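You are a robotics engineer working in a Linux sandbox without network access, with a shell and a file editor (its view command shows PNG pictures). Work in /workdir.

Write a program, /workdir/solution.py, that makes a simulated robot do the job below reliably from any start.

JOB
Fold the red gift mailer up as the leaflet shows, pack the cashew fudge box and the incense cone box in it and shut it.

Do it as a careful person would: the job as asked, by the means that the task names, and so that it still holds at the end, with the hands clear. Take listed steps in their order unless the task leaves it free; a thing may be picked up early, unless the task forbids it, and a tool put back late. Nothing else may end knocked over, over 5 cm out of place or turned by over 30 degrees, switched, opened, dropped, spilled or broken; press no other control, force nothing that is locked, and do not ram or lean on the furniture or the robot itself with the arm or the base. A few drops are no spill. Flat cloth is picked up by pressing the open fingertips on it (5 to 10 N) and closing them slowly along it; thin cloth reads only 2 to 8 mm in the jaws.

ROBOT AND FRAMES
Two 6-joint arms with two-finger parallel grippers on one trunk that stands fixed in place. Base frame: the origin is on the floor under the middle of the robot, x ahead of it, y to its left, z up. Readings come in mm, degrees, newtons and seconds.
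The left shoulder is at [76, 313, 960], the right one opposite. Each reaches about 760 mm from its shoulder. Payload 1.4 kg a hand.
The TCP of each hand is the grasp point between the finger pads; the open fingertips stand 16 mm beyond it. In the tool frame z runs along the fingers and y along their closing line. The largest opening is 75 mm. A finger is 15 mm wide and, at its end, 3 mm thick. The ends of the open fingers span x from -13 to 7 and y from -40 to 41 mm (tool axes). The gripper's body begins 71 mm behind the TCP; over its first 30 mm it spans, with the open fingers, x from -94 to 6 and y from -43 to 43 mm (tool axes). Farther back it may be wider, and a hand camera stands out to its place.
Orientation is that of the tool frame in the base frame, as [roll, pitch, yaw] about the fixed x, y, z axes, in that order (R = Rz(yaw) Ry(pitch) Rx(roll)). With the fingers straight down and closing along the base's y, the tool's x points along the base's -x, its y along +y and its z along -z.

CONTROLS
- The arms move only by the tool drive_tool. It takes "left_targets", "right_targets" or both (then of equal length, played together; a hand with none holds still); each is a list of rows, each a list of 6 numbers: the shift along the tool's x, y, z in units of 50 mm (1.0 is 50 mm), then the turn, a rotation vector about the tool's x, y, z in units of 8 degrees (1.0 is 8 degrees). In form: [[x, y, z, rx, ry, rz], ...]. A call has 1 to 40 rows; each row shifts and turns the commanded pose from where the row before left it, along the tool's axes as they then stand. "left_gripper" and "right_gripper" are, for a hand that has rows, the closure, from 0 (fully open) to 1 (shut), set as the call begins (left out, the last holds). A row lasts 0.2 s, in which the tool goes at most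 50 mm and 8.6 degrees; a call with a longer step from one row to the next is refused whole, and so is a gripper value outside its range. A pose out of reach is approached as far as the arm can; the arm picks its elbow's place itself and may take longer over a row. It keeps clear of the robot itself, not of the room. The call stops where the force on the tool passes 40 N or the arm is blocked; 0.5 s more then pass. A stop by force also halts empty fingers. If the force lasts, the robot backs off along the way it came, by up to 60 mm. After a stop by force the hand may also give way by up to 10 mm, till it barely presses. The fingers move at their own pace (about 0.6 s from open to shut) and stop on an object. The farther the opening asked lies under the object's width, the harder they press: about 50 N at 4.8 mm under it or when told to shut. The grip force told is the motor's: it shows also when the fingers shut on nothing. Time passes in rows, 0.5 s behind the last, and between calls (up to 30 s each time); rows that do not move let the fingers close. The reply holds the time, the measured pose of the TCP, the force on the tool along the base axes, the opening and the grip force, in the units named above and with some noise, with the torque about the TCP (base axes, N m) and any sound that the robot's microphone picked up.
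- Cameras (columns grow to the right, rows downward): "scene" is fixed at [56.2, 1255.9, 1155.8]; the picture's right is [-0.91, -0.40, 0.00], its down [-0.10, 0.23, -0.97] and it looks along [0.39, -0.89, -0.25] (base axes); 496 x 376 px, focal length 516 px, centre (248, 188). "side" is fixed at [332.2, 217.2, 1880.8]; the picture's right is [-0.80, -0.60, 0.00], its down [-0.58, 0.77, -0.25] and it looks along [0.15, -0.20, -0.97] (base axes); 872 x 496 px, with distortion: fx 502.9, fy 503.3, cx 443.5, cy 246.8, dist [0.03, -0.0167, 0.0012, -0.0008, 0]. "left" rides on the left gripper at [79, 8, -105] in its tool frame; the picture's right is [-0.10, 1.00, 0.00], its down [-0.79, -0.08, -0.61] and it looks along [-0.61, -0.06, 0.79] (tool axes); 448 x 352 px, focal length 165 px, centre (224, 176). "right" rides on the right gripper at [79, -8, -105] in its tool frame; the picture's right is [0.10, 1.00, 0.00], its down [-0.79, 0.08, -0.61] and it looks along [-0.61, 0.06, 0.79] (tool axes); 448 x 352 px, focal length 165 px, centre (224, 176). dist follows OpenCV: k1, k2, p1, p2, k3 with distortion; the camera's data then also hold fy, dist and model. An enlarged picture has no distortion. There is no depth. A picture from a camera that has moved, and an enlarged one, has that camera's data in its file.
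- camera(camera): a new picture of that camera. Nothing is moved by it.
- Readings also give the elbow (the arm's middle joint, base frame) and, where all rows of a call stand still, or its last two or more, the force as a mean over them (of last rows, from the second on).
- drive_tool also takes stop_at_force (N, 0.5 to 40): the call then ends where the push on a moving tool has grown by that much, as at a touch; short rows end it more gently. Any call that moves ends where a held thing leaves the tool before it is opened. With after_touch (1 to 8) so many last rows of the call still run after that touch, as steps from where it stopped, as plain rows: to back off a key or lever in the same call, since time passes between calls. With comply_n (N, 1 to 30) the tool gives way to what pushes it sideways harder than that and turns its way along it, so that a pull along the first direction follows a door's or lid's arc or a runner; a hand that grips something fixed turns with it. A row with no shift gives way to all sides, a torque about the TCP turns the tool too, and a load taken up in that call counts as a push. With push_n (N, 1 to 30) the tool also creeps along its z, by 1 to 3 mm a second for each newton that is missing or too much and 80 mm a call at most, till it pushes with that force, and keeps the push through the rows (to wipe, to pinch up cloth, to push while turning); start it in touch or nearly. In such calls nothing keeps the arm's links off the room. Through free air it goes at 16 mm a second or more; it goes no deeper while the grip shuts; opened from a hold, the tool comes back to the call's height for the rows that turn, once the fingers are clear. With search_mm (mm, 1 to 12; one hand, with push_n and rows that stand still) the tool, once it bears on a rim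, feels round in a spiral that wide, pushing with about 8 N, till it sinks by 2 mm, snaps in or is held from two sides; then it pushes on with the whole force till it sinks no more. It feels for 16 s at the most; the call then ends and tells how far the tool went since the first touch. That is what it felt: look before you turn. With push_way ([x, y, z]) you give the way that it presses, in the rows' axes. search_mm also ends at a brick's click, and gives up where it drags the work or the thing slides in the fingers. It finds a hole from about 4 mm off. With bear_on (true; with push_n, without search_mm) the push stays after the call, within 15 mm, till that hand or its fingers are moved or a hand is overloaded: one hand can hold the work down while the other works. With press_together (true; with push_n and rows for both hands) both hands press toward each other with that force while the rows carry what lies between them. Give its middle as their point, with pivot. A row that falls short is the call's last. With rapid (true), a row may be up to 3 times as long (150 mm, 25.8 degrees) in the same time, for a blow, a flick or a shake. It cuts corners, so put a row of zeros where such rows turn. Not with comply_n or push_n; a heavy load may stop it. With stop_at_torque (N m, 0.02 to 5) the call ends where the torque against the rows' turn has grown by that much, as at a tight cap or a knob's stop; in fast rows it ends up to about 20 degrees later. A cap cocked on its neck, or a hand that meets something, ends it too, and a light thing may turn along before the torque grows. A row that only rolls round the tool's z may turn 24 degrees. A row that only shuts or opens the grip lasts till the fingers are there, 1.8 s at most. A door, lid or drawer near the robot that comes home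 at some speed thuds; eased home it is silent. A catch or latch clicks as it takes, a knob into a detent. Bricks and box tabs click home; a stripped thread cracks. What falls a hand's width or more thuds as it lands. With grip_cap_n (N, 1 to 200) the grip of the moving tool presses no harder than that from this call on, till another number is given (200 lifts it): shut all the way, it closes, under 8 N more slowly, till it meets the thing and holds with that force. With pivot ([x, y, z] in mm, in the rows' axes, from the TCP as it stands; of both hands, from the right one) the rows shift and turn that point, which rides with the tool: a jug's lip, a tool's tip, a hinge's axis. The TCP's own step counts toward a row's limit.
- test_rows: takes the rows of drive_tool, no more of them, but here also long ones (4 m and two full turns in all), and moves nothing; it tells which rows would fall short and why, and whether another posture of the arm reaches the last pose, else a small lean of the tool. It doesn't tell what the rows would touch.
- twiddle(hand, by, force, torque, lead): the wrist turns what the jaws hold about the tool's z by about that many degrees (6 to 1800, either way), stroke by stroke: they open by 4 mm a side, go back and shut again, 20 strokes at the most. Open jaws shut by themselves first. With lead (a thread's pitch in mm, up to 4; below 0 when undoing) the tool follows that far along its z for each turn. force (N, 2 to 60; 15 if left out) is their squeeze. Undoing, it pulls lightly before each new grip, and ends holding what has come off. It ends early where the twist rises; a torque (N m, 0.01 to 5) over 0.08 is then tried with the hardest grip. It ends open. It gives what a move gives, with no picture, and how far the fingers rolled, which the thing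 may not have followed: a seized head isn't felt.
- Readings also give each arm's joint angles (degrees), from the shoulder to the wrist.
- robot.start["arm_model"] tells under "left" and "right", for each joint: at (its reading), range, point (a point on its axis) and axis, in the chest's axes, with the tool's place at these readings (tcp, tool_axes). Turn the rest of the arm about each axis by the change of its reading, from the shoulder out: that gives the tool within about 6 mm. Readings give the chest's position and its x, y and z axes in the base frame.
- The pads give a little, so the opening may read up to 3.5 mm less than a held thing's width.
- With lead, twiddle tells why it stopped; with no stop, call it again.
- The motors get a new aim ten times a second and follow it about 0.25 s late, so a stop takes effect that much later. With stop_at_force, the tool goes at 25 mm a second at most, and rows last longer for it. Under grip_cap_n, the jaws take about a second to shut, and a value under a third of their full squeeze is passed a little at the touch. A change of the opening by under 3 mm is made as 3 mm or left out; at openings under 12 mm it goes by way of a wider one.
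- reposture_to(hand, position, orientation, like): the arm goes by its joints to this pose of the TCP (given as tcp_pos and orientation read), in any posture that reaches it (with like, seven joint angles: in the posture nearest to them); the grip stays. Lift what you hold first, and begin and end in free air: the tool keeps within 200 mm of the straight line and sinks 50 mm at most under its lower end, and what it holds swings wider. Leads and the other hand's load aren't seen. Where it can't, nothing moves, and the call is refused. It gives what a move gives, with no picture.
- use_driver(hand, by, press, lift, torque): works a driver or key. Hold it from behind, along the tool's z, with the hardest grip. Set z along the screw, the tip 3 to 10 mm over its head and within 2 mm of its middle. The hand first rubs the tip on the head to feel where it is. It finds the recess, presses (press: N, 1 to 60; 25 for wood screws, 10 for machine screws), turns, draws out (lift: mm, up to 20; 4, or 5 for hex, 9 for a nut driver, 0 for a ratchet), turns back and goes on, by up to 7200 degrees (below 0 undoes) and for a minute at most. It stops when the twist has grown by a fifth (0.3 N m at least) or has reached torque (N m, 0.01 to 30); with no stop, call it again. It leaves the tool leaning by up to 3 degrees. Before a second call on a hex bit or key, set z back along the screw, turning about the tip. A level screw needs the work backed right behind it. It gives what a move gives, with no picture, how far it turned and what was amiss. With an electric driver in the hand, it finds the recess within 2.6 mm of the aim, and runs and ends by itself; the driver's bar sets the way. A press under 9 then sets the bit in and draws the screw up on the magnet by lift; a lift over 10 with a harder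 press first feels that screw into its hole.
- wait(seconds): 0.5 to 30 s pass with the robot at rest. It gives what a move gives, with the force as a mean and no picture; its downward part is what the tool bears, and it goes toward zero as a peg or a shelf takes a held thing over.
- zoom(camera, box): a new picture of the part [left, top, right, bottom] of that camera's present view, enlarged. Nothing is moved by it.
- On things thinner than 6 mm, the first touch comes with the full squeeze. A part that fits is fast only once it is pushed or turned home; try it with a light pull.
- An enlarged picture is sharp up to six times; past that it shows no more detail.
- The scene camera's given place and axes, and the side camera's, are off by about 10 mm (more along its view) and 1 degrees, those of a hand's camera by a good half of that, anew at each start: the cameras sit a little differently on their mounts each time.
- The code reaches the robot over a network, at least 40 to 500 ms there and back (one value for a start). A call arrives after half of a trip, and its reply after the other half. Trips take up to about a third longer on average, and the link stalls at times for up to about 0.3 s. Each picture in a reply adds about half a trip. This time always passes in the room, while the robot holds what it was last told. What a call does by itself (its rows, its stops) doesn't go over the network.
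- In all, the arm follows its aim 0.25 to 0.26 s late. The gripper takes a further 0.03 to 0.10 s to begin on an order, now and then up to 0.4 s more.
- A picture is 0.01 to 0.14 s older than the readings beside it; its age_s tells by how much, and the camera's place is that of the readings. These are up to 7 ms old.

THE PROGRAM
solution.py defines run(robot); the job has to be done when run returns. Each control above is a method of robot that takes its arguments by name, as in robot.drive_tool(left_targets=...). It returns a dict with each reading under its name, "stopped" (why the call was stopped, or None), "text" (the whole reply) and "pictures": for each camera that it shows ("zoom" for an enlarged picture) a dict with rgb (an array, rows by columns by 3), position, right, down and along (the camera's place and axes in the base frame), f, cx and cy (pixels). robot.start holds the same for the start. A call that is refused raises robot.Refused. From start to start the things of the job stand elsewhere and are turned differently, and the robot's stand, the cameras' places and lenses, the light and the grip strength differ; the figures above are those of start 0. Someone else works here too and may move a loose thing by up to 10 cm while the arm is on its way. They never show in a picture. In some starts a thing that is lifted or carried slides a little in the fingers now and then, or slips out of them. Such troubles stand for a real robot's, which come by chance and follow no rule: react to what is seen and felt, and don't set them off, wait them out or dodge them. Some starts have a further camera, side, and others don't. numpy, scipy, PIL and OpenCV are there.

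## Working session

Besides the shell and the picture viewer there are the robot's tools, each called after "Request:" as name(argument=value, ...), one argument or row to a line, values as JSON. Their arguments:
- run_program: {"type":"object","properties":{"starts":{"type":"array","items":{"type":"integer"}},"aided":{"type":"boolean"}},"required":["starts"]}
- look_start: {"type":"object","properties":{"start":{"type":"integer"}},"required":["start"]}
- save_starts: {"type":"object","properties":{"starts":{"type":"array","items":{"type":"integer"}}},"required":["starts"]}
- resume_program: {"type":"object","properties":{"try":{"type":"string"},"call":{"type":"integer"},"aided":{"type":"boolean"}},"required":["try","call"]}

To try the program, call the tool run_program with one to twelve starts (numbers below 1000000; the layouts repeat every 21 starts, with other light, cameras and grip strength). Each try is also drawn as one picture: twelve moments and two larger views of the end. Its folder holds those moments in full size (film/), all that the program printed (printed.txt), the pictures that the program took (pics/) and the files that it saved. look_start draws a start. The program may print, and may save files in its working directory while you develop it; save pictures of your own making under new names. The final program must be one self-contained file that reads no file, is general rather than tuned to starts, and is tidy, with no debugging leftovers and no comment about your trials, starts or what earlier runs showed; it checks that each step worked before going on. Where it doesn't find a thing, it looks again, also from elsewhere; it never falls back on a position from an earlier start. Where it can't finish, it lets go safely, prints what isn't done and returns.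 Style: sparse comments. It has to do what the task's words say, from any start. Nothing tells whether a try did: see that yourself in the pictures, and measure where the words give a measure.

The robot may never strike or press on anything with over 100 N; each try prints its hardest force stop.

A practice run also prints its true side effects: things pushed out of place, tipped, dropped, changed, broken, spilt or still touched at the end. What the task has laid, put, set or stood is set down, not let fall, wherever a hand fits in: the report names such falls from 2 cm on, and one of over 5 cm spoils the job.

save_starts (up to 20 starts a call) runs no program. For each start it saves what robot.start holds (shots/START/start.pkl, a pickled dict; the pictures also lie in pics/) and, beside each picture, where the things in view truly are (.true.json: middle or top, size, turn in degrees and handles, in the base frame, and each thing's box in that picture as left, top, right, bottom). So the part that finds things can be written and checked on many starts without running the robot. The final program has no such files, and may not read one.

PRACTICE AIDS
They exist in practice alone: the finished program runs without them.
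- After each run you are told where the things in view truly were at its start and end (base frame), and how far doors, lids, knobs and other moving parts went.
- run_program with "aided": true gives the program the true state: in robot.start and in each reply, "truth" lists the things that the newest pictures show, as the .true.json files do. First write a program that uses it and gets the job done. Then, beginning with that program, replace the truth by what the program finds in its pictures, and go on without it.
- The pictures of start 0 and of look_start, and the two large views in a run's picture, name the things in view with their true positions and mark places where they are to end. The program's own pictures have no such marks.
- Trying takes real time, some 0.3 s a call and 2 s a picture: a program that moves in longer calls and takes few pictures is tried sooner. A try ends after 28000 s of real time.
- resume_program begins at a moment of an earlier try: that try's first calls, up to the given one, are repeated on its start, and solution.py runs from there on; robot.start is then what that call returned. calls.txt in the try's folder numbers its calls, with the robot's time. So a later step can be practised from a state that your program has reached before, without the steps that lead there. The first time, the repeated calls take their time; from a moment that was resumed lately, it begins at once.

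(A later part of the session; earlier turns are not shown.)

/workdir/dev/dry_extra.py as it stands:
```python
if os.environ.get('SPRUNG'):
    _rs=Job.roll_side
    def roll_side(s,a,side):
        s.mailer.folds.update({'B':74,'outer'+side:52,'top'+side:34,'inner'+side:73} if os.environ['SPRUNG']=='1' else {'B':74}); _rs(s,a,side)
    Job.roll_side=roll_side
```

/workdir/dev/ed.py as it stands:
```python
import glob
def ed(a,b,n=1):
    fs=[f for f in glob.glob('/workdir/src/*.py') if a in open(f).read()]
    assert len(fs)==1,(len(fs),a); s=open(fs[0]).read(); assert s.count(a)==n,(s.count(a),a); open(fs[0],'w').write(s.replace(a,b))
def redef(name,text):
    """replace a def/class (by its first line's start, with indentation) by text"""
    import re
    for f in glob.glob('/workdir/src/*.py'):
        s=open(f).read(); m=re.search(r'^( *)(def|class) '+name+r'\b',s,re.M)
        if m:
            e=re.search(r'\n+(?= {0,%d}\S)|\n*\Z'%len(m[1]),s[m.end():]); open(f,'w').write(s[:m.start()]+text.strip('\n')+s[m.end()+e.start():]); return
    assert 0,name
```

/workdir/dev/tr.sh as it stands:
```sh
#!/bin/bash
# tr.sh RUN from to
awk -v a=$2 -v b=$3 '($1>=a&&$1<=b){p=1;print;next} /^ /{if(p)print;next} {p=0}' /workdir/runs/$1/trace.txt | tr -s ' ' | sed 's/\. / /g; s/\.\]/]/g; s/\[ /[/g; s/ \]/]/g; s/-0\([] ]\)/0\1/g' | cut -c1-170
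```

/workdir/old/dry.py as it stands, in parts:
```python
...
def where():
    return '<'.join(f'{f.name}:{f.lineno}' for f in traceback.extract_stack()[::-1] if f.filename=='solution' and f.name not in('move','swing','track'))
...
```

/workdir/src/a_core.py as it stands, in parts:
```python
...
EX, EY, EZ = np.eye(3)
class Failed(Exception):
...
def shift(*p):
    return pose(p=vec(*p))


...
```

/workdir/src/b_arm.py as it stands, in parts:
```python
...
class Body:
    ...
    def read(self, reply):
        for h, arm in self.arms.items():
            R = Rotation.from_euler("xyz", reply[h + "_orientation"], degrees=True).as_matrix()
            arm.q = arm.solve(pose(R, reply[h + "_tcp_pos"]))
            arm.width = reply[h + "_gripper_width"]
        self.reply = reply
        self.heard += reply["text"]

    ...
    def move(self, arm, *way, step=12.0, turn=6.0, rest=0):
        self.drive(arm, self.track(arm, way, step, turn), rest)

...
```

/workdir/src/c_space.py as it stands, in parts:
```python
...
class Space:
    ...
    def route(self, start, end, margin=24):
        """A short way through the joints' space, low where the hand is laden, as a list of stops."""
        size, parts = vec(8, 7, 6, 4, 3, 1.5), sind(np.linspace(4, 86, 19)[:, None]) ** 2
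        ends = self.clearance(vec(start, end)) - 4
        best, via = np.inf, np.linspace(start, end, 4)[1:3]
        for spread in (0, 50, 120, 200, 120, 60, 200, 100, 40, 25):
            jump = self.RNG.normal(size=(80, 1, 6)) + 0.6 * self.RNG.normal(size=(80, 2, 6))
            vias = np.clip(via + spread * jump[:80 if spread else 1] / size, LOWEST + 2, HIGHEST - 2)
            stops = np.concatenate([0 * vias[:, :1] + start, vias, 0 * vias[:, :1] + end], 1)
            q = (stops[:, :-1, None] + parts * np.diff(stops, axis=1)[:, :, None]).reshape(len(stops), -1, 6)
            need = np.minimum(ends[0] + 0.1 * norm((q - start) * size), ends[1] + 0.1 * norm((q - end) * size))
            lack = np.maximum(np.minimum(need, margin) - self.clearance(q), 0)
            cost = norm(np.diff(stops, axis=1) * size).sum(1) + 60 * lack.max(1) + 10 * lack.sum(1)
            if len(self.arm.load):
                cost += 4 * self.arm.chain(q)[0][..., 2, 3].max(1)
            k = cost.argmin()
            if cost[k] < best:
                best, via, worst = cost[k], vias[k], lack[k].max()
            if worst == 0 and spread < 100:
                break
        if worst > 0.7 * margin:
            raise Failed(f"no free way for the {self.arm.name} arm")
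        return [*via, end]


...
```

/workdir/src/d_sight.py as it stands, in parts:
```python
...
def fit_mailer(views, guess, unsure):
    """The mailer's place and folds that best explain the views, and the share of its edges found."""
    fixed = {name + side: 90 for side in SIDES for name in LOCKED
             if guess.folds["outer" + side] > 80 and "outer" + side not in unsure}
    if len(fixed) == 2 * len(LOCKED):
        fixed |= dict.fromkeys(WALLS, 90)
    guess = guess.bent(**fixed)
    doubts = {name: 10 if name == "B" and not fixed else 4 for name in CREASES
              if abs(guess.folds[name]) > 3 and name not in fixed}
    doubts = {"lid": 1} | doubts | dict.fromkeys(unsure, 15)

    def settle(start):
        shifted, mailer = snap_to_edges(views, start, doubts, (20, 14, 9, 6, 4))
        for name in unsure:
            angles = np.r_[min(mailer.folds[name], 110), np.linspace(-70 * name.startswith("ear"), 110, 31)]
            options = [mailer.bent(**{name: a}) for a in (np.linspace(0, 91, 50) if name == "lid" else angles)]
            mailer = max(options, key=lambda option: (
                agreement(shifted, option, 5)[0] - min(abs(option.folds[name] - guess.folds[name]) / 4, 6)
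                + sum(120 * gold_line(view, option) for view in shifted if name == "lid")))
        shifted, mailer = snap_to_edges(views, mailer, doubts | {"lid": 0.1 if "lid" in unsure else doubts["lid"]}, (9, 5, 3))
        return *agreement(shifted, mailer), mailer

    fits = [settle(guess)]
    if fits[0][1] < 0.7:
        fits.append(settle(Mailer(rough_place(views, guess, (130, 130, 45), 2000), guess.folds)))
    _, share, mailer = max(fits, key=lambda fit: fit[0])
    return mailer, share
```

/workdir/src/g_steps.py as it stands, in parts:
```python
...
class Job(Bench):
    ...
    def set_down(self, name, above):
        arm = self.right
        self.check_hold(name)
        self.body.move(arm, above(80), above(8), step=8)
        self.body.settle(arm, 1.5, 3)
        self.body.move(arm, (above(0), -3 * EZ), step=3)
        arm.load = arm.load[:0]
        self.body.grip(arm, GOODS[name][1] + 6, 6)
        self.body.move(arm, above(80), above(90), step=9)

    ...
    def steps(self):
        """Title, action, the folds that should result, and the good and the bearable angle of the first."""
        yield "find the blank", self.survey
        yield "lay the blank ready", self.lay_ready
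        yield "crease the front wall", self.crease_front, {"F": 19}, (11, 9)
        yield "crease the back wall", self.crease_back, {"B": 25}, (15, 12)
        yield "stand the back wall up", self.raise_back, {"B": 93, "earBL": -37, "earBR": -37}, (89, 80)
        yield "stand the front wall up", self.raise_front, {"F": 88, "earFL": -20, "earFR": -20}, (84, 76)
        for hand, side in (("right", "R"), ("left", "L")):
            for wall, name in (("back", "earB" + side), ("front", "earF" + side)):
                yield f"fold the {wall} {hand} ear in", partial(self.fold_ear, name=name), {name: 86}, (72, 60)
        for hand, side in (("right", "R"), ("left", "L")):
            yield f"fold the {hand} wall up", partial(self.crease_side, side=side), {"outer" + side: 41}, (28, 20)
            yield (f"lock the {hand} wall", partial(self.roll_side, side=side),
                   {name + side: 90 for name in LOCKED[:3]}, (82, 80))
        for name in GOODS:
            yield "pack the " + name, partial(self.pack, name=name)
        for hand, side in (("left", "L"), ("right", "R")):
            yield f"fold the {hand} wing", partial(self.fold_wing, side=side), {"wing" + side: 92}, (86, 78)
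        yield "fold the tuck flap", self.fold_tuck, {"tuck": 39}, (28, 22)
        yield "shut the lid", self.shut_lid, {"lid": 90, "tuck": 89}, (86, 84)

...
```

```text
truly, at the start (base frame, mm): red gift mailer middle [457.0, 232.0, 741.0], turned -95.0 degrees; cashew fudge box middle [426.0, -187.0, 753.0], turned 12.0 degrees; red gift mailer inside top [461.0, 232.0, 743.0], turned -95.0 degrees; incense cone box middle [404.0, -97.0, 752.0], turned 17.0 degrees; red gift mailer front wall middle [365.0, 240.0, 741.0], turned to 0.0 degrees (shut 90.0, open 0.0); red gift mailer left front ear middle [377.0, 367.0, 741.0], turned to -0.0 degrees (shut 90.0, open 0.0); red gift mailer right front ear middle [356.0, 113.0, 741.0], turned to -0.0 degrees (shut 90.0, open 0.0); red gift mailer left outer wall middle [469.0, 367.0, 741.0], turned to 0.0 degrees (shut 90.0, open 0.0); red gift mailer left wall top middle [471.0, 401.0, 741.0], turned to 0.0 degrees (shut 90.0, open 0.0); red gift mailer right outer wall middle [446.0, 98.0, 741.0], turned to 0.0 degrees (shut 90.0, open 0.0); red gift mailer left inner wall middle [474.0, 436.0, 741.0], turned to 0.0 degrees (shut 90.0, open 0.0); red gift mailer back wall middle [550.0, 224.0, 741.0], turned to -0.0 degrees (shut 90.0, open 0.0); red gift mailer right wall top middle [443.0, 63.0, 741.0], turned to 0.0 degrees (shut 90.0, open 0.0); red gift mailer left back ear middle [559.0, 351.0, 741.0], turned to 0.0 degrees (shut 90.0, open 0.0); red gift mailer right inner wall middle [441.0, 29.0, 741.0], turned to 0.0 degrees (shut 90.0, open 0.0); gold gift tray middle [415.0, -143.0, 746.0], turned 14.0 degrees
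truly, at the end (base frame, mm): red gift mailer middle [416.0, 202.0, 741.0], turned -9.0 degrees; cashew fudge box middle [435.0, 232.0, 752.0], turned 170.0 degrees; red gift mailer inside top [416.0, 206.0, 743.0], turned -9.0 degrees; incense cone box middle [423.0, 174.0, 751.0], turned 173.0 degrees; red gift mailer left wall top middle [317.0, 218.0, 805.0], turned to 90.1 degrees (shut 90.0, open 0.0); red gift mailer left back ear middle [322.0, 251.0, 771.0], turned to 89.6 degrees (shut 90.0, open 0.0); red gift mailer left lid wing middle [327.0, 217.0, 779.0], turned to 94.4 degrees (shut 90.0, open 0.0); red gift mailer left outer wall middle [314.0, 219.0, 773.0], turned to 89.6 degrees (shut 90.0, open 0.0); red gift mailer left inner wall middle [321.0, 218.0, 773.0], turned to 89.2 degrees (shut 90.0, open 0.0); red gift mailer left front ear middle [311.0, 184.0, 772.0], turned to 89.5 degrees (shut 90.0, open 0.0); red gift mailer lid middle [416.0, 202.0, 802.0], turned to 91.0 degrees (shut 90.0, open 0.0); red gift mailer back wall middle [425.0, 262.0, 773.0], turned to 91.2 degrees (shut 90.0, open 0.0); red gift mailer tuck flap middle [406.0, 144.0, 772.0], turned to 88.6 degrees (shut 90.0, open 0.0); red gift mailer front wall middle [406.0, 141.0, 773.0], turned to 89.2 degrees (shut 90.0, open 0.0); red gift mailer right wall top middle [515.0, 186.0, 805.0], turned to 89.9 degrees (shut 90.0, open 0.0); gold gift tray middle [415.0, -143.0, 746.0], turned 14.0 degrees
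truly, parts that move: red gift mailer front wall turns from 90 (shut) to 0 (open) degrees: 0 at the start, 0 to 150.9 on the way, 89.2 at the end; red gift mailer left front ear turns from 90 (shut) to 0 (open) degrees: -0 at the start, -34.9 to 169.9 on the way, 89.5 at the end; red gift mailer right front ear turns from 90 (shut) to 0 (open) degrees: -0 at the start, -34.9 to 164 on the way, 89.5 at the end; red gift mailer left outer wall turns from 90 (shut) to 0 (open) degrees: 0 at the start, 0 to 90.4 on the way, 89.6 at the end; red gift mailer left wall top turns from 90 (shut) to 0 (open) degrees: 0 at the start, 0 to 99.8 on the way, 90.1 at the end; red gift mailer right outer wall turns from 90 (shut) to 0 (open) degrees: 0 at the start, 0 to 90.4 on the way, 89.6 at the end; red gift mailer left inner wall turns from 90 (shut) to 0 (open) degrees: 0 at the start, 0 to 109 on the way, 89.2 at the end; red gift mailer back wall turns from 90 (shut) to 0 (open) degrees: -0 at the start, -0 to 162.1 on the way, 91.2 at the end
pack the cashew fudge box: the box is not in the jaws

start 505: the program ran to its end; ended at 1213 s after 623 calls; force stops 0; side effects: none; picture: runs/095_start505/film.png
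truly, at the start (base frame, mm): red gift mailer middle [571.0, 233.0, 741.0], turned 50.0 degrees; cashew fudge box middle [582.0, -180.0, 753.0], turned -15.0 degrees; red gift mailer inside top [568.0, 235.0, 743.0], turned 50.0 degrees; incense cone box middle [602.0, -90.0, 752.0], turned -10.0 degrees; red gift mailer tuck flap middle [361.0, 406.0, 741.0], turned to -0.0 degrees (shut 90.0, open 0.0); red gift mailer lid middle [429.0, 350.0, 741.0], turned to 0.0 degrees (shut 90.0, open 0.0); red gift mailer left lid wing middle [355.0, 262.0, 741.0], turned to 0.0 degrees (shut 90.0, open 0.0); red gift mailer right lid wing middle [502.0, 440.0, 741.0], turned to 0.0 degrees (shut 90.0, open 0.0); red gift mailer back wall middle [499.0, 292.0, 741.0], turned to -0.0 degrees (shut 90.0, open 0.0); red gift mailer left back ear middle [419.0, 193.0, 741.0], turned to 0.0 degrees (shut 90.0, open 0.0)
truly, at the end (base frame, mm): red gift mailer middle [447.0, 198.0, 741.0], turned -10.0 degrees; cashew fudge box middle [460.0, 230.0, 752.0], turned 170.0 degrees; red gift mailer inside top [447.0, 202.0, 743.0], turned -10.0 degrees; incense cone box middle [463.0, 169.0, 751.0], turned 171.0 degrees; red gift mailer left wall top middle [348.0, 216.0, 805.0], turned to 89.5 degrees (shut 90.0, open 0.0); red gift mailer left back ear middle [354.0, 249.0, 771.0], turned to 89.6 degrees (shut 90.0, open 0.0); red gift mailer left outer wall middle [345.0, 217.0, 773.0], turned to 89.6 degrees (shut 90.0, open 0.0); red gift mailer left lid wing middle [359.0, 214.0, 779.0], turned to 96.5 degrees (shut 90.0, open 0.0); red gift mailer left inner wall middle [352.0, 215.0, 774.0], turned to 89.9 degrees (shut 90.0, open 0.0); red gift mailer left front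 ear middle [342.0, 182.0, 772.0], turned to 89.5 degrees (shut 90.0, open 0.0); red gift mailer lid middle [447.0, 199.0, 802.0], turned to 91.0 degrees (shut 90.0, open 0.0); red gift mailer back wall middle [457.0, 258.0, 773.0], turned to 91.2 degrees (shut 90.0, open 0.0); red gift mailer tuck flap middle [436.0, 140.0, 772.0], turned to 88.6 degrees (shut 90.0, open 0.0); red gift mailer front wall middle [436.0, 137.0, 773.0], turned to 89.2 degrees (shut 90.0, open 0.0); red gift mailer right wall top middle [545.0, 181.0, 805.0], turned to 90.0 degrees (shut 90.0, open 0.0); red gift mailer right lid wing middle [534.0, 183.0, 779.0], turned to 97.3 degrees (shut 90.0, open 0.0)
truly, parts that move: red gift mailer tuck flap turns from 90 (shut) to 0 (open) degrees: -0 at the start, -0.4 to 115.7 on the way, 88.6 at the end; red gift mailer lid turns from 90 (shut) to 0 (open) degrees: 0 at the start, -6.4 to 91 on the way, 91 at the end; red gift mailer left lid wing turns from 90 (shut) to 0 (open) degrees: 0 at the start, -0.2 to 172 on the way, 96.5 at the end; red gift mailer right lid wing turns from 90 (shut) to 0 (open) degrees: 0 at the start, 0 to 172 on the way, 97.3 at the end; red gift mailer back wall turns from 90 (shut) to 0 (open) degrees: -0 at the start, -0 to 158.4 on the way, 91.2 at the end; red gift mailer left back ear turns from 90 (shut) to 0 (open) degrees: 0 at the start, -66 to 157.6 on the way, 89.6 at the end; red gift mailer left outer wall turns from 90 (shut) to 0 (open) degrees: 0 at the start, -0.2 to 90.4 on the way, 89.6 at the end; red gift mailer left wall top turns from 90 (shut) to 0 (open) degrees: 0 at the start, 0 to 99.7 on the way, 89.5 at the end

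start 522: the program ran to its end; ended at 1177 s after 581 calls; force stops 0; side effects: none; picture: runs/095_start522/film.png
truly, at the start (base frame, mm): red gift mailer middle [437.0, 127.0, 741.0], turned -124.0 degrees; cashew fudge box middle [348.0, -270.0, 753.0], turned -88.0 degrees; red gift mailer inside top [441.0, 124.0, 743.0], turned -124.0 degrees; incense cone box middle [440.0, -263.0, 752.0], turned -83.0 degrees; red gift mailer right front ear middle [290.0, 71.0, 741.0], turned to -0.0 degrees (shut 90.0, open 0.0); red gift mailer right outer wall middle [363.0, 14.0, 741.0], turned to 0.0 degrees (shut 90.0, open 0.0); red gift mailer front wall middle [360.0, 178.0, 741.0], turned to 0.0 degrees (shut 90.0, open 0.0); red gift mailer right wall top middle [343.0, -15.0, 741.0], turned to 0.0 degrees (shut 90.0, open 0.0); red gift mailer right inner wall middle [324.0, -43.0, 741.0], turned to 0.0 degrees (shut 90.0, open 0.0); red gift mailer right back ear middle [443.0, -30.0, 741.0], turned to 0.0 degrees (shut 90.0, open 0.0); red gift mailer back wall middle [515.0, 75.0, 741.0], turned to -0.0 degrees (shut 90.0, open 0.0); gold gift tray middle [392.0, -267.0, 746.0], turned -86.0 degrees; red gift mailer left front ear middle [431.0, 283.0, 741.0], turned to -0.0 degrees (shut 90.0, open 0.0); red gift mailer left outer wall middle [512.0, 239.0, 741.0], turned to 0.0 degrees (shut 90.0, open 0.0); red gift mailer right lid wing middle [528.0, -72.0, 741.0], turned to 0.0 degrees (shut 90.0, open 0.0); red gift mailer lid middle [591.0, 24.0, 741.0], turned to 0.0 degrees (shut 90.0, open 0.0)
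truly, at the end (base frame, mm): red gift mailer middle [439.0, 213.0, 741.0], turned -11.0 degrees; cashew fudge box middle [452.0, 239.0, 752.0], turned 168.0 degrees; red gift mailer inside top [440.0, 217.0, 743.0], turned -11.0 degrees; incense cone box middle [436.0, 182.0, 751.0], turned 170.0 degrees; red gift mailer left wall top middle [341.0, 233.0, 805.0], turned to 89.1 degrees (shut 90.0, open 0.0); red gift mailer left back ear middle [347.0, 265.0, 771.0], turned to 89.6 degrees (shut 90.0, open 0.0); red gift mailer left lid wing middle [351.0, 231.0, 779.0], turned to 95.5 degrees (shut 90.0, open 0.0); red gift mailer left outer wall middle [338.0, 233.0, 773.0], turned to 89.6 degrees (shut 90.0, open 0.0); red gift mailer left inner wall middle [345.0, 232.0, 774.0], turned to 90.3 degrees (shut 90.0, open 0.0); red gift mailer left front ear middle [334.0, 199.0, 772.0], turned to 89.5 degrees (shut 90.0, open 0.0); red gift mailer lid middle [439.0, 214.0, 802.0], turned to 91.0 degrees (shut 90.0, open 0.0); gold gift tray middle [392.0, -267.0, 746.0], turned -86.0 degrees; red gift mailer back wall middle [451.0, 273.0, 773.0], turned to 91.2 degrees (shut 90.0, open 0.0); red gift mailer tuck flap middle [428.0, 156.0, 772.0], turned to 88.6 degrees (shut 90.0, open 0.0); red gift mailer front wall middle [427.0, 153.0, 773.0], turned to 89.2 degrees (shut 90.0, open 0.0); red gift mailer right wall top middle [538.0, 194.0, 805.0], turned to 89.9 degrees (shut 90.0, open 0.0)
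truly, parts that move: red gift mailer right front ear turns from 90 (shut) to 0 (open) degrees: -0 at the start, -43.2 to 160.2 on the way, 89.5 at the end; red gift mailer right outer wall turns from 90 (shut) to 0 (open) degrees: 0 at the start, 0 to 90.4 on the way, 89.6 at the end; red gift mailer front wall turns from 90 (shut) to 0 (open) degrees: 0 at the start, 0 to 151.8 on the way, 89.2 at the end; red gift mailer right wall top turns from 90 (shut) to 0 (open) degrees: 0 at the start, -0.1 to 98.9 on the way, 89.9 at the end; red gift mailer right inner wall turns from 90 (shut) to 0 (open) degrees: 0 at the start, 0 to 110.7 on the way, 89.4 at the end; red gift mailer right back ear turns from 90 (shut) to 0 (open) degrees: 0 at the start, -68.4 to 159.8 on the way, 89.5 at the end; red gift mailer back wall turns from 90 (shut) to 0 (open) degrees: -0 at the start, -0 to 157.4 on the way, 91.2 at the end; red gift mailer left front ear turns from 90 (shut) to 0 (open) degrees: -0 at the start, -43.2 to 170.6 on the way, 89.5 at the end

start 517: the program ran to its end; ended at 1136 s after 619 calls; force stops 0; side effects: none; picture: runs/095_start517/film.png
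truly, at the start (base frame, mm): red gift mailer middle [362.0, 336.0, 741.0], turned -56.0 degrees; cashew fudge box middle [458.0, -155.0, 753.0], turned 61.0 degrees; red gift mailer inside top [366.0, 338.0, 743.0], turned -56.0 degrees; incense cone box middle [376.0, -112.0, 752.0], turned 66.0 degrees; red gift mailer front wall middle [285.0, 285.0, 741.0], turned to 0.0 degrees (shut 90.0, open 0.0); red gift mailer left front ear middle [215.0, 391.0, 741.0], turned to -0.0 degrees (shut 90.0, open 0.0); red gift mailer right front ear middle [357.0, 179.0, 741.0], turned to -0.0 degrees (shut 90.0, open 0.0); red gift mailer left outer wall middle [287.0, 448.0, 741.0], turned to 0.0 degrees (shut 90.0, open 0.0); red gift mailer right outer wall middle [438.0, 224.0, 741.0], turned to 0.0 degrees (shut 90.0, open 0.0); red gift mailer back wall middle [440.0, 388.0, 741.0], turned to -0.0 degrees (shut 90.0, open 0.0); red gift mailer left wall top middle [268.0, 477.0, 741.0], turned to 0.0 degrees (shut 90.0, open 0.0); red gift mailer right wall top middle [457.0, 195.0, 741.0], turned to 0.0 degrees (shut 90.0, open 0.0); red gift mailer left back ear middle [368.0, 493.0, 741.0], turned to 0.0 degrees (shut 90.0, open 0.0); red gift mailer right back ear middle [510.0, 281.0, 741.0], turned to 0.0 degrees (shut 90.0, open 0.0); red gift mailer left inner wall middle [249.0, 506.0, 741.0], turned to 0.0 degrees (shut 90.0, open 0.0); red gift mailer right inner wall middle [476.0, 167.0, 741.0], turned to 0.0 degrees (shut 90.0, open 0.0)
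truly, at the end (base frame, mm): red gift mailer middle [436.0, 202.0, 741.0], turned -9.0 degrees; cashew fudge box middle [449.0, 231.0, 752.0], turned 173.0 degrees; incense cone box middle [445.0, 172.0, 751.0], turned 172.0 degrees; red gift mailer left wall top middle [337.0, 218.0, 805.0], turned to 89.8 degrees (shut 90.0, open 0.0); red gift mailer left back ear middle [342.0, 250.0, 771.0], turned to 89.6 degrees (shut 90.0, open 0.0); red gift mailer left lid wing middle [347.0, 216.0, 779.0], turned to 94.8 degrees (shut 90.0, open 0.0); red gift mailer left outer wall middle [334.0, 218.0, 773.0], turned to 89.6 degrees (shut 90.0, open 0.0); red gift mailer left inner wall middle [341.0, 217.0, 774.0], turned to 89.5 degrees (shut 90.0, open 0.0); red gift mailer left front ear middle [332.0, 183.0, 772.0], turned to 89.5 degrees (shut 90.0, open 0.0); red gift mailer lid middle [436.0, 202.0, 802.0], turned to 91.0 degrees (shut 90.0, open 0.0); red gift mailer back wall middle [445.0, 262.0, 773.0], turned to 91.2 degrees (shut 90.0, open 0.0); red gift mailer tuck flap middle [427.0, 144.0, 772.0], turned to 88.6 degrees (shut 90.0, open 0.0); red gift mailer front wall middle [426.0, 141.0, 773.0], turned to 89.2 degrees (shut 90.0, open 0.0); gold gift tray middle [420.0, -135.0, 746.0], turned 63.0 degrees; red gift mailer right wall top middle [535.0, 186.0, 804.0], turned to 90.7 degrees (shut 90.0, open 0.0); red gift mailer right lid wing middle [525.0, 188.0, 779.0], turned to 94.2 degrees (shut 90.0, open 0.0)
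truly, parts that move: red gift mailer front wall turns from 90 (shut) to 0 (open) degrees: 0 at the start, 0 to 155.7 on the way, 89.2 at the end; red gift mailer left front ear turns from 90 (shut) to 0 (open) degrees: -0 at the start, -59.9 to 171 on the way, 89.5 at the end; red gift mailer right front ear turns from 90 (shut) to 0 (open) degrees: -0 at the start, -59.9 to 164.5 on the way, 89.5 at the end; red gift mailer left outer wall turns from 90 (shut) to 0 (open) degrees: 0 at the start, 0 to 90.4 on the way, 89.6 at the end; red gift mailer right outer wall turns from 90 (shut) to 0 (open) degrees: 0 at the start, 0 to 90.4 on the way, 89.6 at the end; red gift mailer back wall turns from 90 (shut) to 0 (open) degrees: -0 at the start, -0 to 159.3 on the way, 91.2 at the end; red gift mailer left wall top turns from 90 (shut) to 0 (open) degrees: 0 at the start, 0 to 99.7 on the way, 89.8 at the end; red gift mailer right wall top turns from 90 (shut) to 0 (open) degrees: 0 at the start, 0 to 99.4 on the way, 90.7 at the end
```

```bash
cd /workdir; cp -r src old/src_095; for d in runs/095_*; do echo "$d $(grep -c click $d/log.txt)" $(grep -E "look.*(wing[LR]=)" $d/log.txt | grep -oE "(wing)[LR]=[0-9]+"); grep -E "FAILED|BACKOFF|!!" $d/log.txt | grep -v -E "click|left the tool" | cut -c1-170 | head -n -1; done; sh dev/tr.sh 095_start523 425 450 | grep -E " 14 "; grep -E " box " runs/095_start523/log.txt
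```

```text
runs/095_start505 2 wingL=97 wingR=98
runs/095_start508 2 wingL=94 wingR=96
runs/095_start511 2 wingL=97 wingR=97
runs/095_start512 2 wingL=96 wingR=98
runs/095_start513 2 wingL=96 wingR=96
  !! 485 ["right hand out of reach, approached as far as the arm can: row 1 (row 1: the arm can't take that pose from this posture; short by 0.0 mm and 3.0 degrees)"]
runs/095_start515 2 wingL=94 wingR=95
445   FAILED pack the incense cone box: no free way for the right arm
445   BACKOFF
runs/095_start516 2 wingL=96 wingR=96
runs/095_start517 2 wingL=95 wingR=96
runs/095_start518 2 wingL=96 wingR=99
  !! 442 ["right hand out of reach, approached as far as the arm can: row 1 (row 1: the arm can't take that pose from this posture; short by 0.0 mm and 5.0 degrees)"]
runs/095_start521 2 wingL=95 wingR=95
  !! 462 ["right hand out of reach, approached as far as the arm can: row 1 (row 1: the arm can't take that pose from this posture; short by 0.0 mm and 4.0 degrees)"]
runs/095_start522 2 wingL=96 wingR=98
runs/095_start523 2 wingL=95 wingR=95
347   BACKOFF
  !! 434 ['stopped in row 2 (right hand): the force on the tool passed its limit at 40 N (the readings are from after the stop); the commanded pose is now the measured on
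436   FAILED pack the cashew fudge box: the box is not in the jaws
436   BACKOFF
429 14 pack r [4 21 28] [9 16 20] [0 0 0] [-1 1 -1] 50.8 10.7
430 14 pack r [4 21 28] [5 20 24] [0 0 0] [-1 1 -1] 50.7 10.6
431 14 pack r [4 21 28] [4 20 24] [0 0 0] [-1 1 -1] 50.7 10.4
432 14 pack r [4 21 28] [6 21 22] [0 0 0] [0 0 1] 50.7 9.8
433 14 pack r [4 23 20] [8 21 18] [0 0 -3] [-1 1 -3] 50.7 10.1
437 14 back_off r [6 23 20] [6 24 21] [0 0 0] [-1 1 -1] 57.8 0.1
438 14 back_off r [20 13 45] [16 16 47] [0 0 0] [0 1 -1] 57.8 0.0
439 14 back_off r [34 3 90] [31 6 90] [0 0 0] [0 0 -1] 57.8 0.0
440 14 park r [512 -108 295] [512 -109 295] [0 0 0] [0 0 0] 74.7 0.0
441 14 park l [-91 -109 299] [-88 -109 298] [0 0 0] [-1 0 1] 75.0 0.1
446 14 park l [-186 -129 299] [-184 -130 297] [0 0 0] [0 0 1] 75.0 0.1
447 14 travel r [35 -72 120] [35 -72 120] [0 0 0] [0 0 0] 74.7 0.1
54  box c err 16,-9,0
54  box i err 16,-7,-0
== 14 pack the cashew fudge box call 409 1510s clock 759.3
415  box c err -3,1,-2
417  box c err -6,3,-0
436   FAILED pack the cashew fudge box: the box is not in the jaws
448  box c err 1,1,-1 in 13,24,0 z12 t0
== 15 pack the incense cone box call 448 1603s clock 824.4
450  box i err -9,2,-0
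469  box i err -3,4,0
489  box i err 0,-3,-1 in 11,-32,1 z11 t0
```

```bash
cd /workdir; grep -E "^(43[0-9]|44[0-9]|45[0-9]|46[0-9]|47[0-9]) " runs/095_start515/log.txt | cut -c1-120; sh dev/tr.sh 095_start515 436 475 | cut -c1-70;  grep -E "^(34[0-9]|35[0-9]|36[0-9]) |^== 1[12]" runs/095_start523/log.txt | cut -c1-170
```

```text
431  box i err 3,-1,-1
445   FAILED pack the incense cone box: no free way for the right arm
445   BACKOFF
454  look 393,143,-121 d1 q86
457  box i None
459  box i None
461  box i err 4,2,1
463  box i err -4,-1,-1
477  look 393,142,-120 d3 q84
436 15 pack r [422 297 9] [421 294 9] [0 0 0] [0 0 0] 63.5 0.0
437 15 pack r [422 297 9] [422 297 9] [0 0 0] [0 0 1] 63.5 0.0
438 15 pack r [422 297 9] [421 300 10] [0 0 0] [0 0 0] 39.1 11.8
439 15 carry_out r [422 297 54] [421 297 55] [0 0 0] [0 0 0] 39.1 11.6
440 15 travel r [422 297 54] [422 295 55] [0 0 0] [0 0 0] 39.1 11.1
441 15 pack r [422 297 13] [423 293 12] [0 0 0] [0 0 1] 39.1 11.3
442 15 pack r [422 297 13] [421 297 13] [0 0 0] [0 0 1] 39.1 11.2
443 15 pack r [422 297 9] [420 296 9] [0 0 -3] [0 0 -3] 39.2 11.9
444 15 pack r [422 297 9] [420 296 8] [0 0 -3] [0 0 -2] 46.1 0.1
445 15 pack r [422 297 54] [420 296 54] [0 0 0] [0 -1 2] 46.2 0.1
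446 15 back_off r [420 296 54] [419 295 52] [0 0 0] [0 0 1] 46.2 0.1
447 15 back_off r [413 288 82] [411 288 80] [0 0 0] [0 0 1] 46.2 0.1
448 15 back_off r [406 279 129] [403 279 129] [0 0 0] [0 0 0] 46.2 0.1
449 15 park r [444 125 292] [442 123 292] [0 0 0] [0 0 -1] 75.0 0.0
450 15 park l [-74 -181 290] [-76 -179 292] [0 0 0] [0 0 -1] 75.0 0.1
455 15 park l [-141 -245 289] [-142 -246 293] [0 0 0] [0 1 -3] 75.0 0.
456 15 travel r [35 -72 120] [34 -72 119] [0 0 0] [0 0 0] 75.0 0.0
458 15 travel r [50 -45 150] [47 -46 148] [0 0 0] [1 1 2] 75.0 0.1
460 15 park r [444 126 292] [441 123 293] [0 0 0] [0 1 -2] 75.0 0.0
462 15 travel r [417 298 54] [414 299 56] [0 0 0] [1 0 -1] 63.0 0.0
464 15 pack r [415 290 34] [413 287 34] [0 0 0] [0 0 0] 63.0 0.0
465 15 pack r [415 290 34] [414 291 35] [0 0 0] [0 0 0] 63.0 0.0
466 15 pack r [415 290 9] [417 288 9] [0 0 0] [0 0 1] 63.0 0.0
467 15 pack r [415 290 9] [414 292 9] [0 0 0] [0 0 0] 63.0 0.1
468 15 pack r [415 290 9] [413 292 10] [0 0 0] [0 0 -1] 63.0 0.2
469 15 pack r [415 290 9] [415 290 9] [0 0 0] [0 0 0] 63.0 0.2
470 15 pack r [415 290 9] [415 288 9] [0 0 0] [0 0 1] 39.2 11.0
471 15 carry_out r [415 290 54] [413 292 56] [0 0 0] [0 0 0] 39.2 11.2
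473 15 travel r [34 -42 102] [35 -41 99] [0 0 0] [0 0 1] 39.1 10.2
== 11 lock the right wall call 307 1042s clock 590.5
347  look 397,203,-91 d2 q68 F=89 B=88 outerR=90 topR=90 innerR=89 VIS earFR:81/90 earBR:81/90 outerR:81/90
347   BACKOFF
360  look 397,203,-91 d0 q81 F=89 B=88 outerR=81 topR=90 innerR=94 VIS earFR:79/90 topR:119/90
== 12 fold the left wall up call 360 1268s clock 681.8
365  look 396,201,-91 d2 q77
```

```bash
cd /workdir; grep -hE "look.*top[LR]=" runs/08[1-6]*/log.txt runs/09[35]*/log.txt | grep -vE "outer[LR]=(89|90|88)" | cut -c1-170; cat dev/t_fit.py
```

```text
371  look 402,203,-91 d4 q90 F=90 B=83 outerR=52 topR=34 innerR=73
386  look 402,203,-91 d1 q91 F=90 B=83 outerR=51 topR=35 innerR=73 VIS innerR:86/73
435  look 402,203,-91 d3 q92 F=90 B=82 outerR=10 topR=72 innerR=110
448  look 403,203,-91 d2 q92 F=90 B=82 outerR=10 topR=74 innerR=111
497  look 403,202,-90 d1 q89 F=90 B=81 outerR=12 topR=42 innerR=64 VIS topR:61/42 innerR:44/64
340  look 404,204,-91 d2 q88 F=90 B=86 outerR=44 topR=0 innerR=32 VIS innerR:2/32
355  look 407,202,-91 d3 q90 F=90 B=84 outerR=44 topR=0 innerR=31 VIS innerR:4/31
401  look 400,198,-89 d1 q82 F=90 B=89 outerL=51 topL=57 innerL=33 VIS topL:68/57 innerL:18/33
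383  look 403,202,-91 d1 q83 F=90 B=83 outerR=51 topR=39 innerR=71 VIS topR:28/39
396  look 406,203,-91 d3 q89 F=89 B=85 outerR=52 topR=28 innerR=71 VIS innerR:53/71
457  look 404,202,-91 d1 q84 F=89 B=83 outerR=51 topR=39 innerR=71 VIS topR:28/39
470  look 406,202,-91 d2 q88 F=89 B=85 outerR=53 topR=28 innerR=71 VIS innerR:54/71
535  look 404,202,-91 d1 q83 F=89 B=87 outerR=51 topR=39 innerR=74 VIS earBR:72/85 topR:27/39
550  look 405,202,-91 d1 q88 F=89 B=90 outerR=53 topR=27 innerR=74 VIS innerR:57/74
613  look 403,201,-91 d1 q82 F=90 B=89 outerR=52 topR=39 innerR=74 VIS earBR:74/86 wingR:0/9 topR:30/39
340  look 403,203,-91 d3 q81 F=87 B=84 outerR=42 topR=0 innerR=32 VIS innerR:18/32
360  look 397,203,-91 d0 q81 F=89 B=88 outerR=81 topR=90 innerR=94 VIS earFR:79/90 topR:119/90
# t_fit.py GLOB [mode] : fit_mailer on saved looks. modes: side (no side camera), hands, move, fail
import sys,os
os.environ['OMP_NUM_THREADS']=os.environ['OPENBLAS_NUM_THREADS']='1'
exec(open('/workdir/dev/lib.py').read()); cv2.setNumThreads(1); mode=' '.join(sys.argv[2:])
def case(f):
    d=load(f); V=[unview(t) for t in d['views']]
    for v,F in zip(V,d['force']+[14,14]): v.doubt=1.2+F/5
    return d,V
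def one(f):
    d,V=case(f); g=d['guess']; t=d['true']; un=list(d['args'][0]); rng=np.random.default_rng(int(f[-8:-4]))
    if t is None: return None,0,0,1,0
    if 'side' in mode: V=V[:3]
    if 'hands' in mode: V=V[:2]
    if 'move' in mode: g.place=g.place@flat_pose(*unit(rng.normal(size=2))*rng.uniform(20,100),rng.uniform(-25,25))
    if 'fail' in mode:
        if not un: return None,0,0,1,0
        for k in un: g.folds[k]+=45*(-1 if g.folds[k]>60 else 1)
    t0=time.process_time(); m,q=fit_mailer(V,g,un); dt=time.process_time()-t0; D=inv(t.place)@m.place
    bad=[f'{k}={m.folds[k]:.0f}/{t.folds[k]:.0f}' for k in CREASES if k in d['seen'] and abs(m.folds[k]-t.folds[k])>(3 if k in'FB' else 6)]
    return (f"{f[:3]}{f[9:-13]}/{f[-7:-4]} s{d['step']} q{q:.2f} {D[:2,3].round()} {yaw_of(D):.1f} "+' '.join(bad) if bad or apart(t.place,m.place)>7 or q<.6 else None),dt,apart(t.place,m.place),q,1
if __name__=='__main__':
    from multiprocessing import Pool
    fs=[f[14:] for f in sorted(glob.glob('/workdir/runs/'+sys.argv[1]+'/fit_*.bin'))]; O=[o for o in Pool(2).map(one,fs,1) if o[-1]]
    for o in O:
        if o[0]: print(o[0])
    A=vec([o[1:] for o in O]); print(len(O),'time %.2f'%A[:,0].mean(),'off',np.quantile(A[:,1],(.5,.9)),'q',np.quantile(100*A[:,2],(.02,.1,.5)))
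```

```bash
cd /workdir; python3 - <<'E'
exec(open('/workdir/dev/ed.py').read())
ed('''        self.body.move(arm, (above(0), -3 * EZ), step=3)
''','''        self.body.move(arm, (above(0), -3 * EZ), step=3)
        self.move(arm, shift(0, 0, 3) @ self.where(arm), step=2)
''')
ed('''        for spread in (0, 50, 120, 200, 120, 60, 200, 100, 40, 25):
''','''        for spread in (0, 50, 120, 200, 120, 60, 200, 100, 40, 25) * 4:
''')
ed('''            if worst == 0 and spread < 100:
                break
        if worst > 0.7 * margin:
            raise Failed(f"no free way for the {self.arm.name} arm")
        return [*via, end]
''','''            if worst == 0 and spread < 100 or worst < 0.7 * margin and spread == 25:
                return [*via, end]
        raise Failed(f"no free way for the {self.arm.name} arm")
''')
ed('''LOCKED[:3]}, (82, 80))''','''LOCKED[:3]}, (72, 72))''')
ed('''guess.folds["outer" + side] > 80 and''','''guess.folds["outer" + side] > 72 and''')
E
grep -n "robot" src/*.py; cat dev/dry.py | head -70
```

```text
src/b_arm.py:149:    def __init__(self, robot):
src/b_arm.py:150:        self.robot = robot
src/b_arm.py:151:        start = robot.start
src/b_arm.py:175:        self.read(self.robot.reposture_to(hand=arm.name, position=T[:3, 3].tolist(), orientation=angles.tolist(),
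src/b_arm.py:181:        with contextlib.suppress(self.robot.Refused):
src/b_arm.py:205:            self.read(self.robot.drive_tool(**options, **{
src/e_gauge.py:10:    view = View(body.robot.camera(camera=arm.name)["pictures"][arm.name])
src/e_gauge.py:21:        self.lens = View(body.robot.start["pictures"][name])
src/e_gauge.py:31:        view = View(self.body.robot.zoom(camera=self.name, box=box)["pictures"]["zoom"])
src/e_gauge.py:141:        fixed = [View(picture) for name, picture in body.robot.start["pictures"].items() if name not in HANDS]
src/f_job.py:32:    def __init__(self, robot):
src/f_job.py:33:        self.body = Body(robot)
src/g_steps.py:47:        cameras = [FixedCamera(self.body, name) for name in self.body.robot.start["pictures"] if name not in HANDS]
src/g_steps.py:571:            except (Failed, self.body.robot.Refused) as trouble:
src/g_steps.py:576:def run(robot):
src/g_steps.py:577:    job = Job(robot)
# dry.py layouts... [-v] : ideal robot, no physics; per step joint room and gaps. SHOW=step draws that step
import os,sys,pickle,traceback,glob,json,time
exec(compile(''.join(open(f).read() for f in sorted(glob.glob('/workdir/src/*.py'))),'solution','exec')); exec(open('/workdir/dev/geo.py').read())
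V='-v' in sys.argv; IMS=[]; SHOW=eval(os.environ.get('SHOW','-1')); exec(os.environ.get('SET',''))
class Fake:
    class Refused(Exception): pass
    def __getattr__(s,n): return lambda **k:dict(s.start,text='clock',stopped=None)
MOV={1:[],2:['F','earF'],3:['B','earB','lid','wing','tuck'],4:['B','earB','lid','wing','tuck'],5:['F','earF'],6:['earBR'],7:['earFR'],8:['earBL'],9:['earFL'],12:['outerL','topL','innerL'],10:['outerR','topR','innerR'],11:['outerR','topR','innerR','earFR','earBR'],13:['outerL','topL','innerL','earFL','earBL'],16:['wingL'],17:['wingR'],18:['tuck'],19:['tuck','lid','wing']}
def drive(s,arm,plan=(),rest=0,**o):
    plans={arm:list(plan)}
    n=max(len(p) for p in plans.values()); w=[f.name for f in traceback.extract_stack()[::-1] if f.filename=='solution' and f.name not in('move','swing','track','pursue','follow','go')][0]; S['t']+=.2*(n+rest)+.8; S['n']+=1
    def note(k,v): S[k]=min(S.get(k,(999,)),v+(w,))
    for i in range(n):
        for a,p in plans.items():
            if p: a.q,a.force=p[min(i,len(p)-1)]; a.goal=a.sent=a.q; m=np.minimum(a.q-LOWEST,HIGHEST-a.q); note('room',(round(m.min()),a.name[0]+str(m.argmin()+1)))
        if i%3==0 or i==n-1:
            P=[arm_parts(x,x.q,x.opening) for x in s.arms.values()]; Q=P[a.side<0]; note('arms',armgap(*P)); note('beam',armgap(Q[:-1],[block((-75,156),(-400,400),(830,895))])[:2])
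            note('table',min((round(p[:,2].min()-740),k) for k,p in zip(PN,Q) if k not in('f0','f1')))
            for k,(g,part) in gaps([p+1000*(x in('f0','f1')) for x,p in zip(PN,Q)],J.mailer.folds,J.mailer.place,12).items():
                if k!='table' and w!='tow' and not k.startswith(tuple(MOV.get(K,[]))): note('card',(g,a.name[0]+part,k))
    for a in plans:
        a.width=W if o.get('grip_cap_n')==12 or len(a.load) else max(a.opening,2.5); note('lag',(-round(abs(a.command(a.q,a.force)-a.q).max()),a.name[0]))
    s.heard+='click'
    if K==SHOW: IMS.append(draw([arm_parts(x,x.q,x.opening) for x in s.arms.values()],J.mailer.folds,J.mailer.place,eye=eval(os.environ.get('EYE','(1,.1,.35)')),size=320))
Body.drive=drive
def look(s,*k):
    S['looks']+=1
    if PERT and sys._getframe(1).f_code.co_name in('tow','slide_blank'): s.mailer.place=s.mailer.place@flat_pose(*RNG.normal(size=3)*(4,4,1.5))
Bench.look=look; PERT=int(os.environ.get('PERT',0))
def find_box(v,name,m,inside=False):
    global W
    W=GOODS[name][1]
    if name in IN: return m.place@shift(8,27 if name==FIRST else -25,3)
    return flat_pose(*T[name]['centre'][:2],T[name]['yaw'],743)
take_view=lambda *a:0; _sd=Job.set_down; Job.set_down=lambda s,n,a:(_sd(s,n,a),IN.add(n))
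_bh=Job.best_hold; _pick=Job.pick
def pick(s,n,p):
    c,t,h=_bh(s,n,p,s.mailer)
    if V or c>130: print(lay,'pick cost %.0f tilt %.0f'%(c,np.degrees(np.arccos(-h[2,2]))),s.mailer.place[:2,3].round(),round(yaw_of(s.mailer.place)))
    return _pick(s,n,p)
Job.pick=pick; FROM=int(os.environ.get('FROM',1))
exec(open('/workdir/dev/dry_extra.py').read())
for lay in [int(a) for a in sys.argv[1:] if a.isdigit()]:
    Fake.start=pickle.load(open(f'/workdir/shots/{lay}/start.pkl','rb')); J=Job(Fake()); T={}
    for f in glob.glob(f'/workdir/shots/{lay}/pics/*.true.json'): T|={t['name']:t for t in json.load(open(f))['things']}
    t=T['red gift mailer']; J.mailer=Mailer(flat_pose(*t['centre'][:2],t['yaw'],740)); J.table=Table([View(Fake.start['pictures']['side'])],J.mailer); J.table.edge={1:332,0:295,5:298}.get(lay%21,245)
    J.table.taken[:,:110]=0; J.table.mark_tray(*[vec(T[n]['centre']) for n in GOODS]); tot=0
    for a in J.body.arms.values(): a.q=a.goal=a.sent=PARK; a.adrift=False
    RNG=np.random.default_rng(PERT+100*lay); IN=set()
    for a in J.body.arms.values(): a.error=ERROR_MEAN+bool(PERT)*.7*ERROR_SPREAD*RNG.normal(size=30)
    for K,(title,step,*d) in list(enumerate(J.steps()))[1:int(os.environ.get('STOP',99))]:
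        S=dict(t=0,n=0,looks=0)
        if K<FROM:
            J.mailer.folds.update(d[0] if d else {}); J.mailer=J.mailer.bent(**({"B":90,"F":90} if K>12 else {})); J.mailer.place=J.table.spot(J.mailer,FOR_WALLS if K<6 else FOR_ROLLING); IN|={FIRST} if K==14 else set(); J.laid={FIRST:shift(0,27,0)[:3,3]+CORNERS*GOODS[FIRST]}; continue
        try: step(0); J.mailer.folds.update(d[0] if d else {})
        except Failed as e: print(lay,K,'FAILED',e,[f'{f.name}:{f.lineno}' for f in traceback.extract_tb(sys.exc_info()[2])][1:]); break
        bad={k:v for k,v in S.items() if isinstance(v,tuple) and v[0]<dict(room=0,arms=10,beam=8,table=6,card=-9,lag=-17)[k]}; tot+=S['t']
        if V or bad: print(lay,K,title,J.mailer.place[:2,3].round(),*(['%ds %dc %dl'%(S['t'],S['n'],S['looks'])] if V else []),*[f'{k}={v}'.replace("'",'').replace(' ','') for k,v in bad.items()])
    if V: print(lay,'total %ds'%tot)
if IMS: sheet(IMS[::len(IMS)//15+1],5)
```

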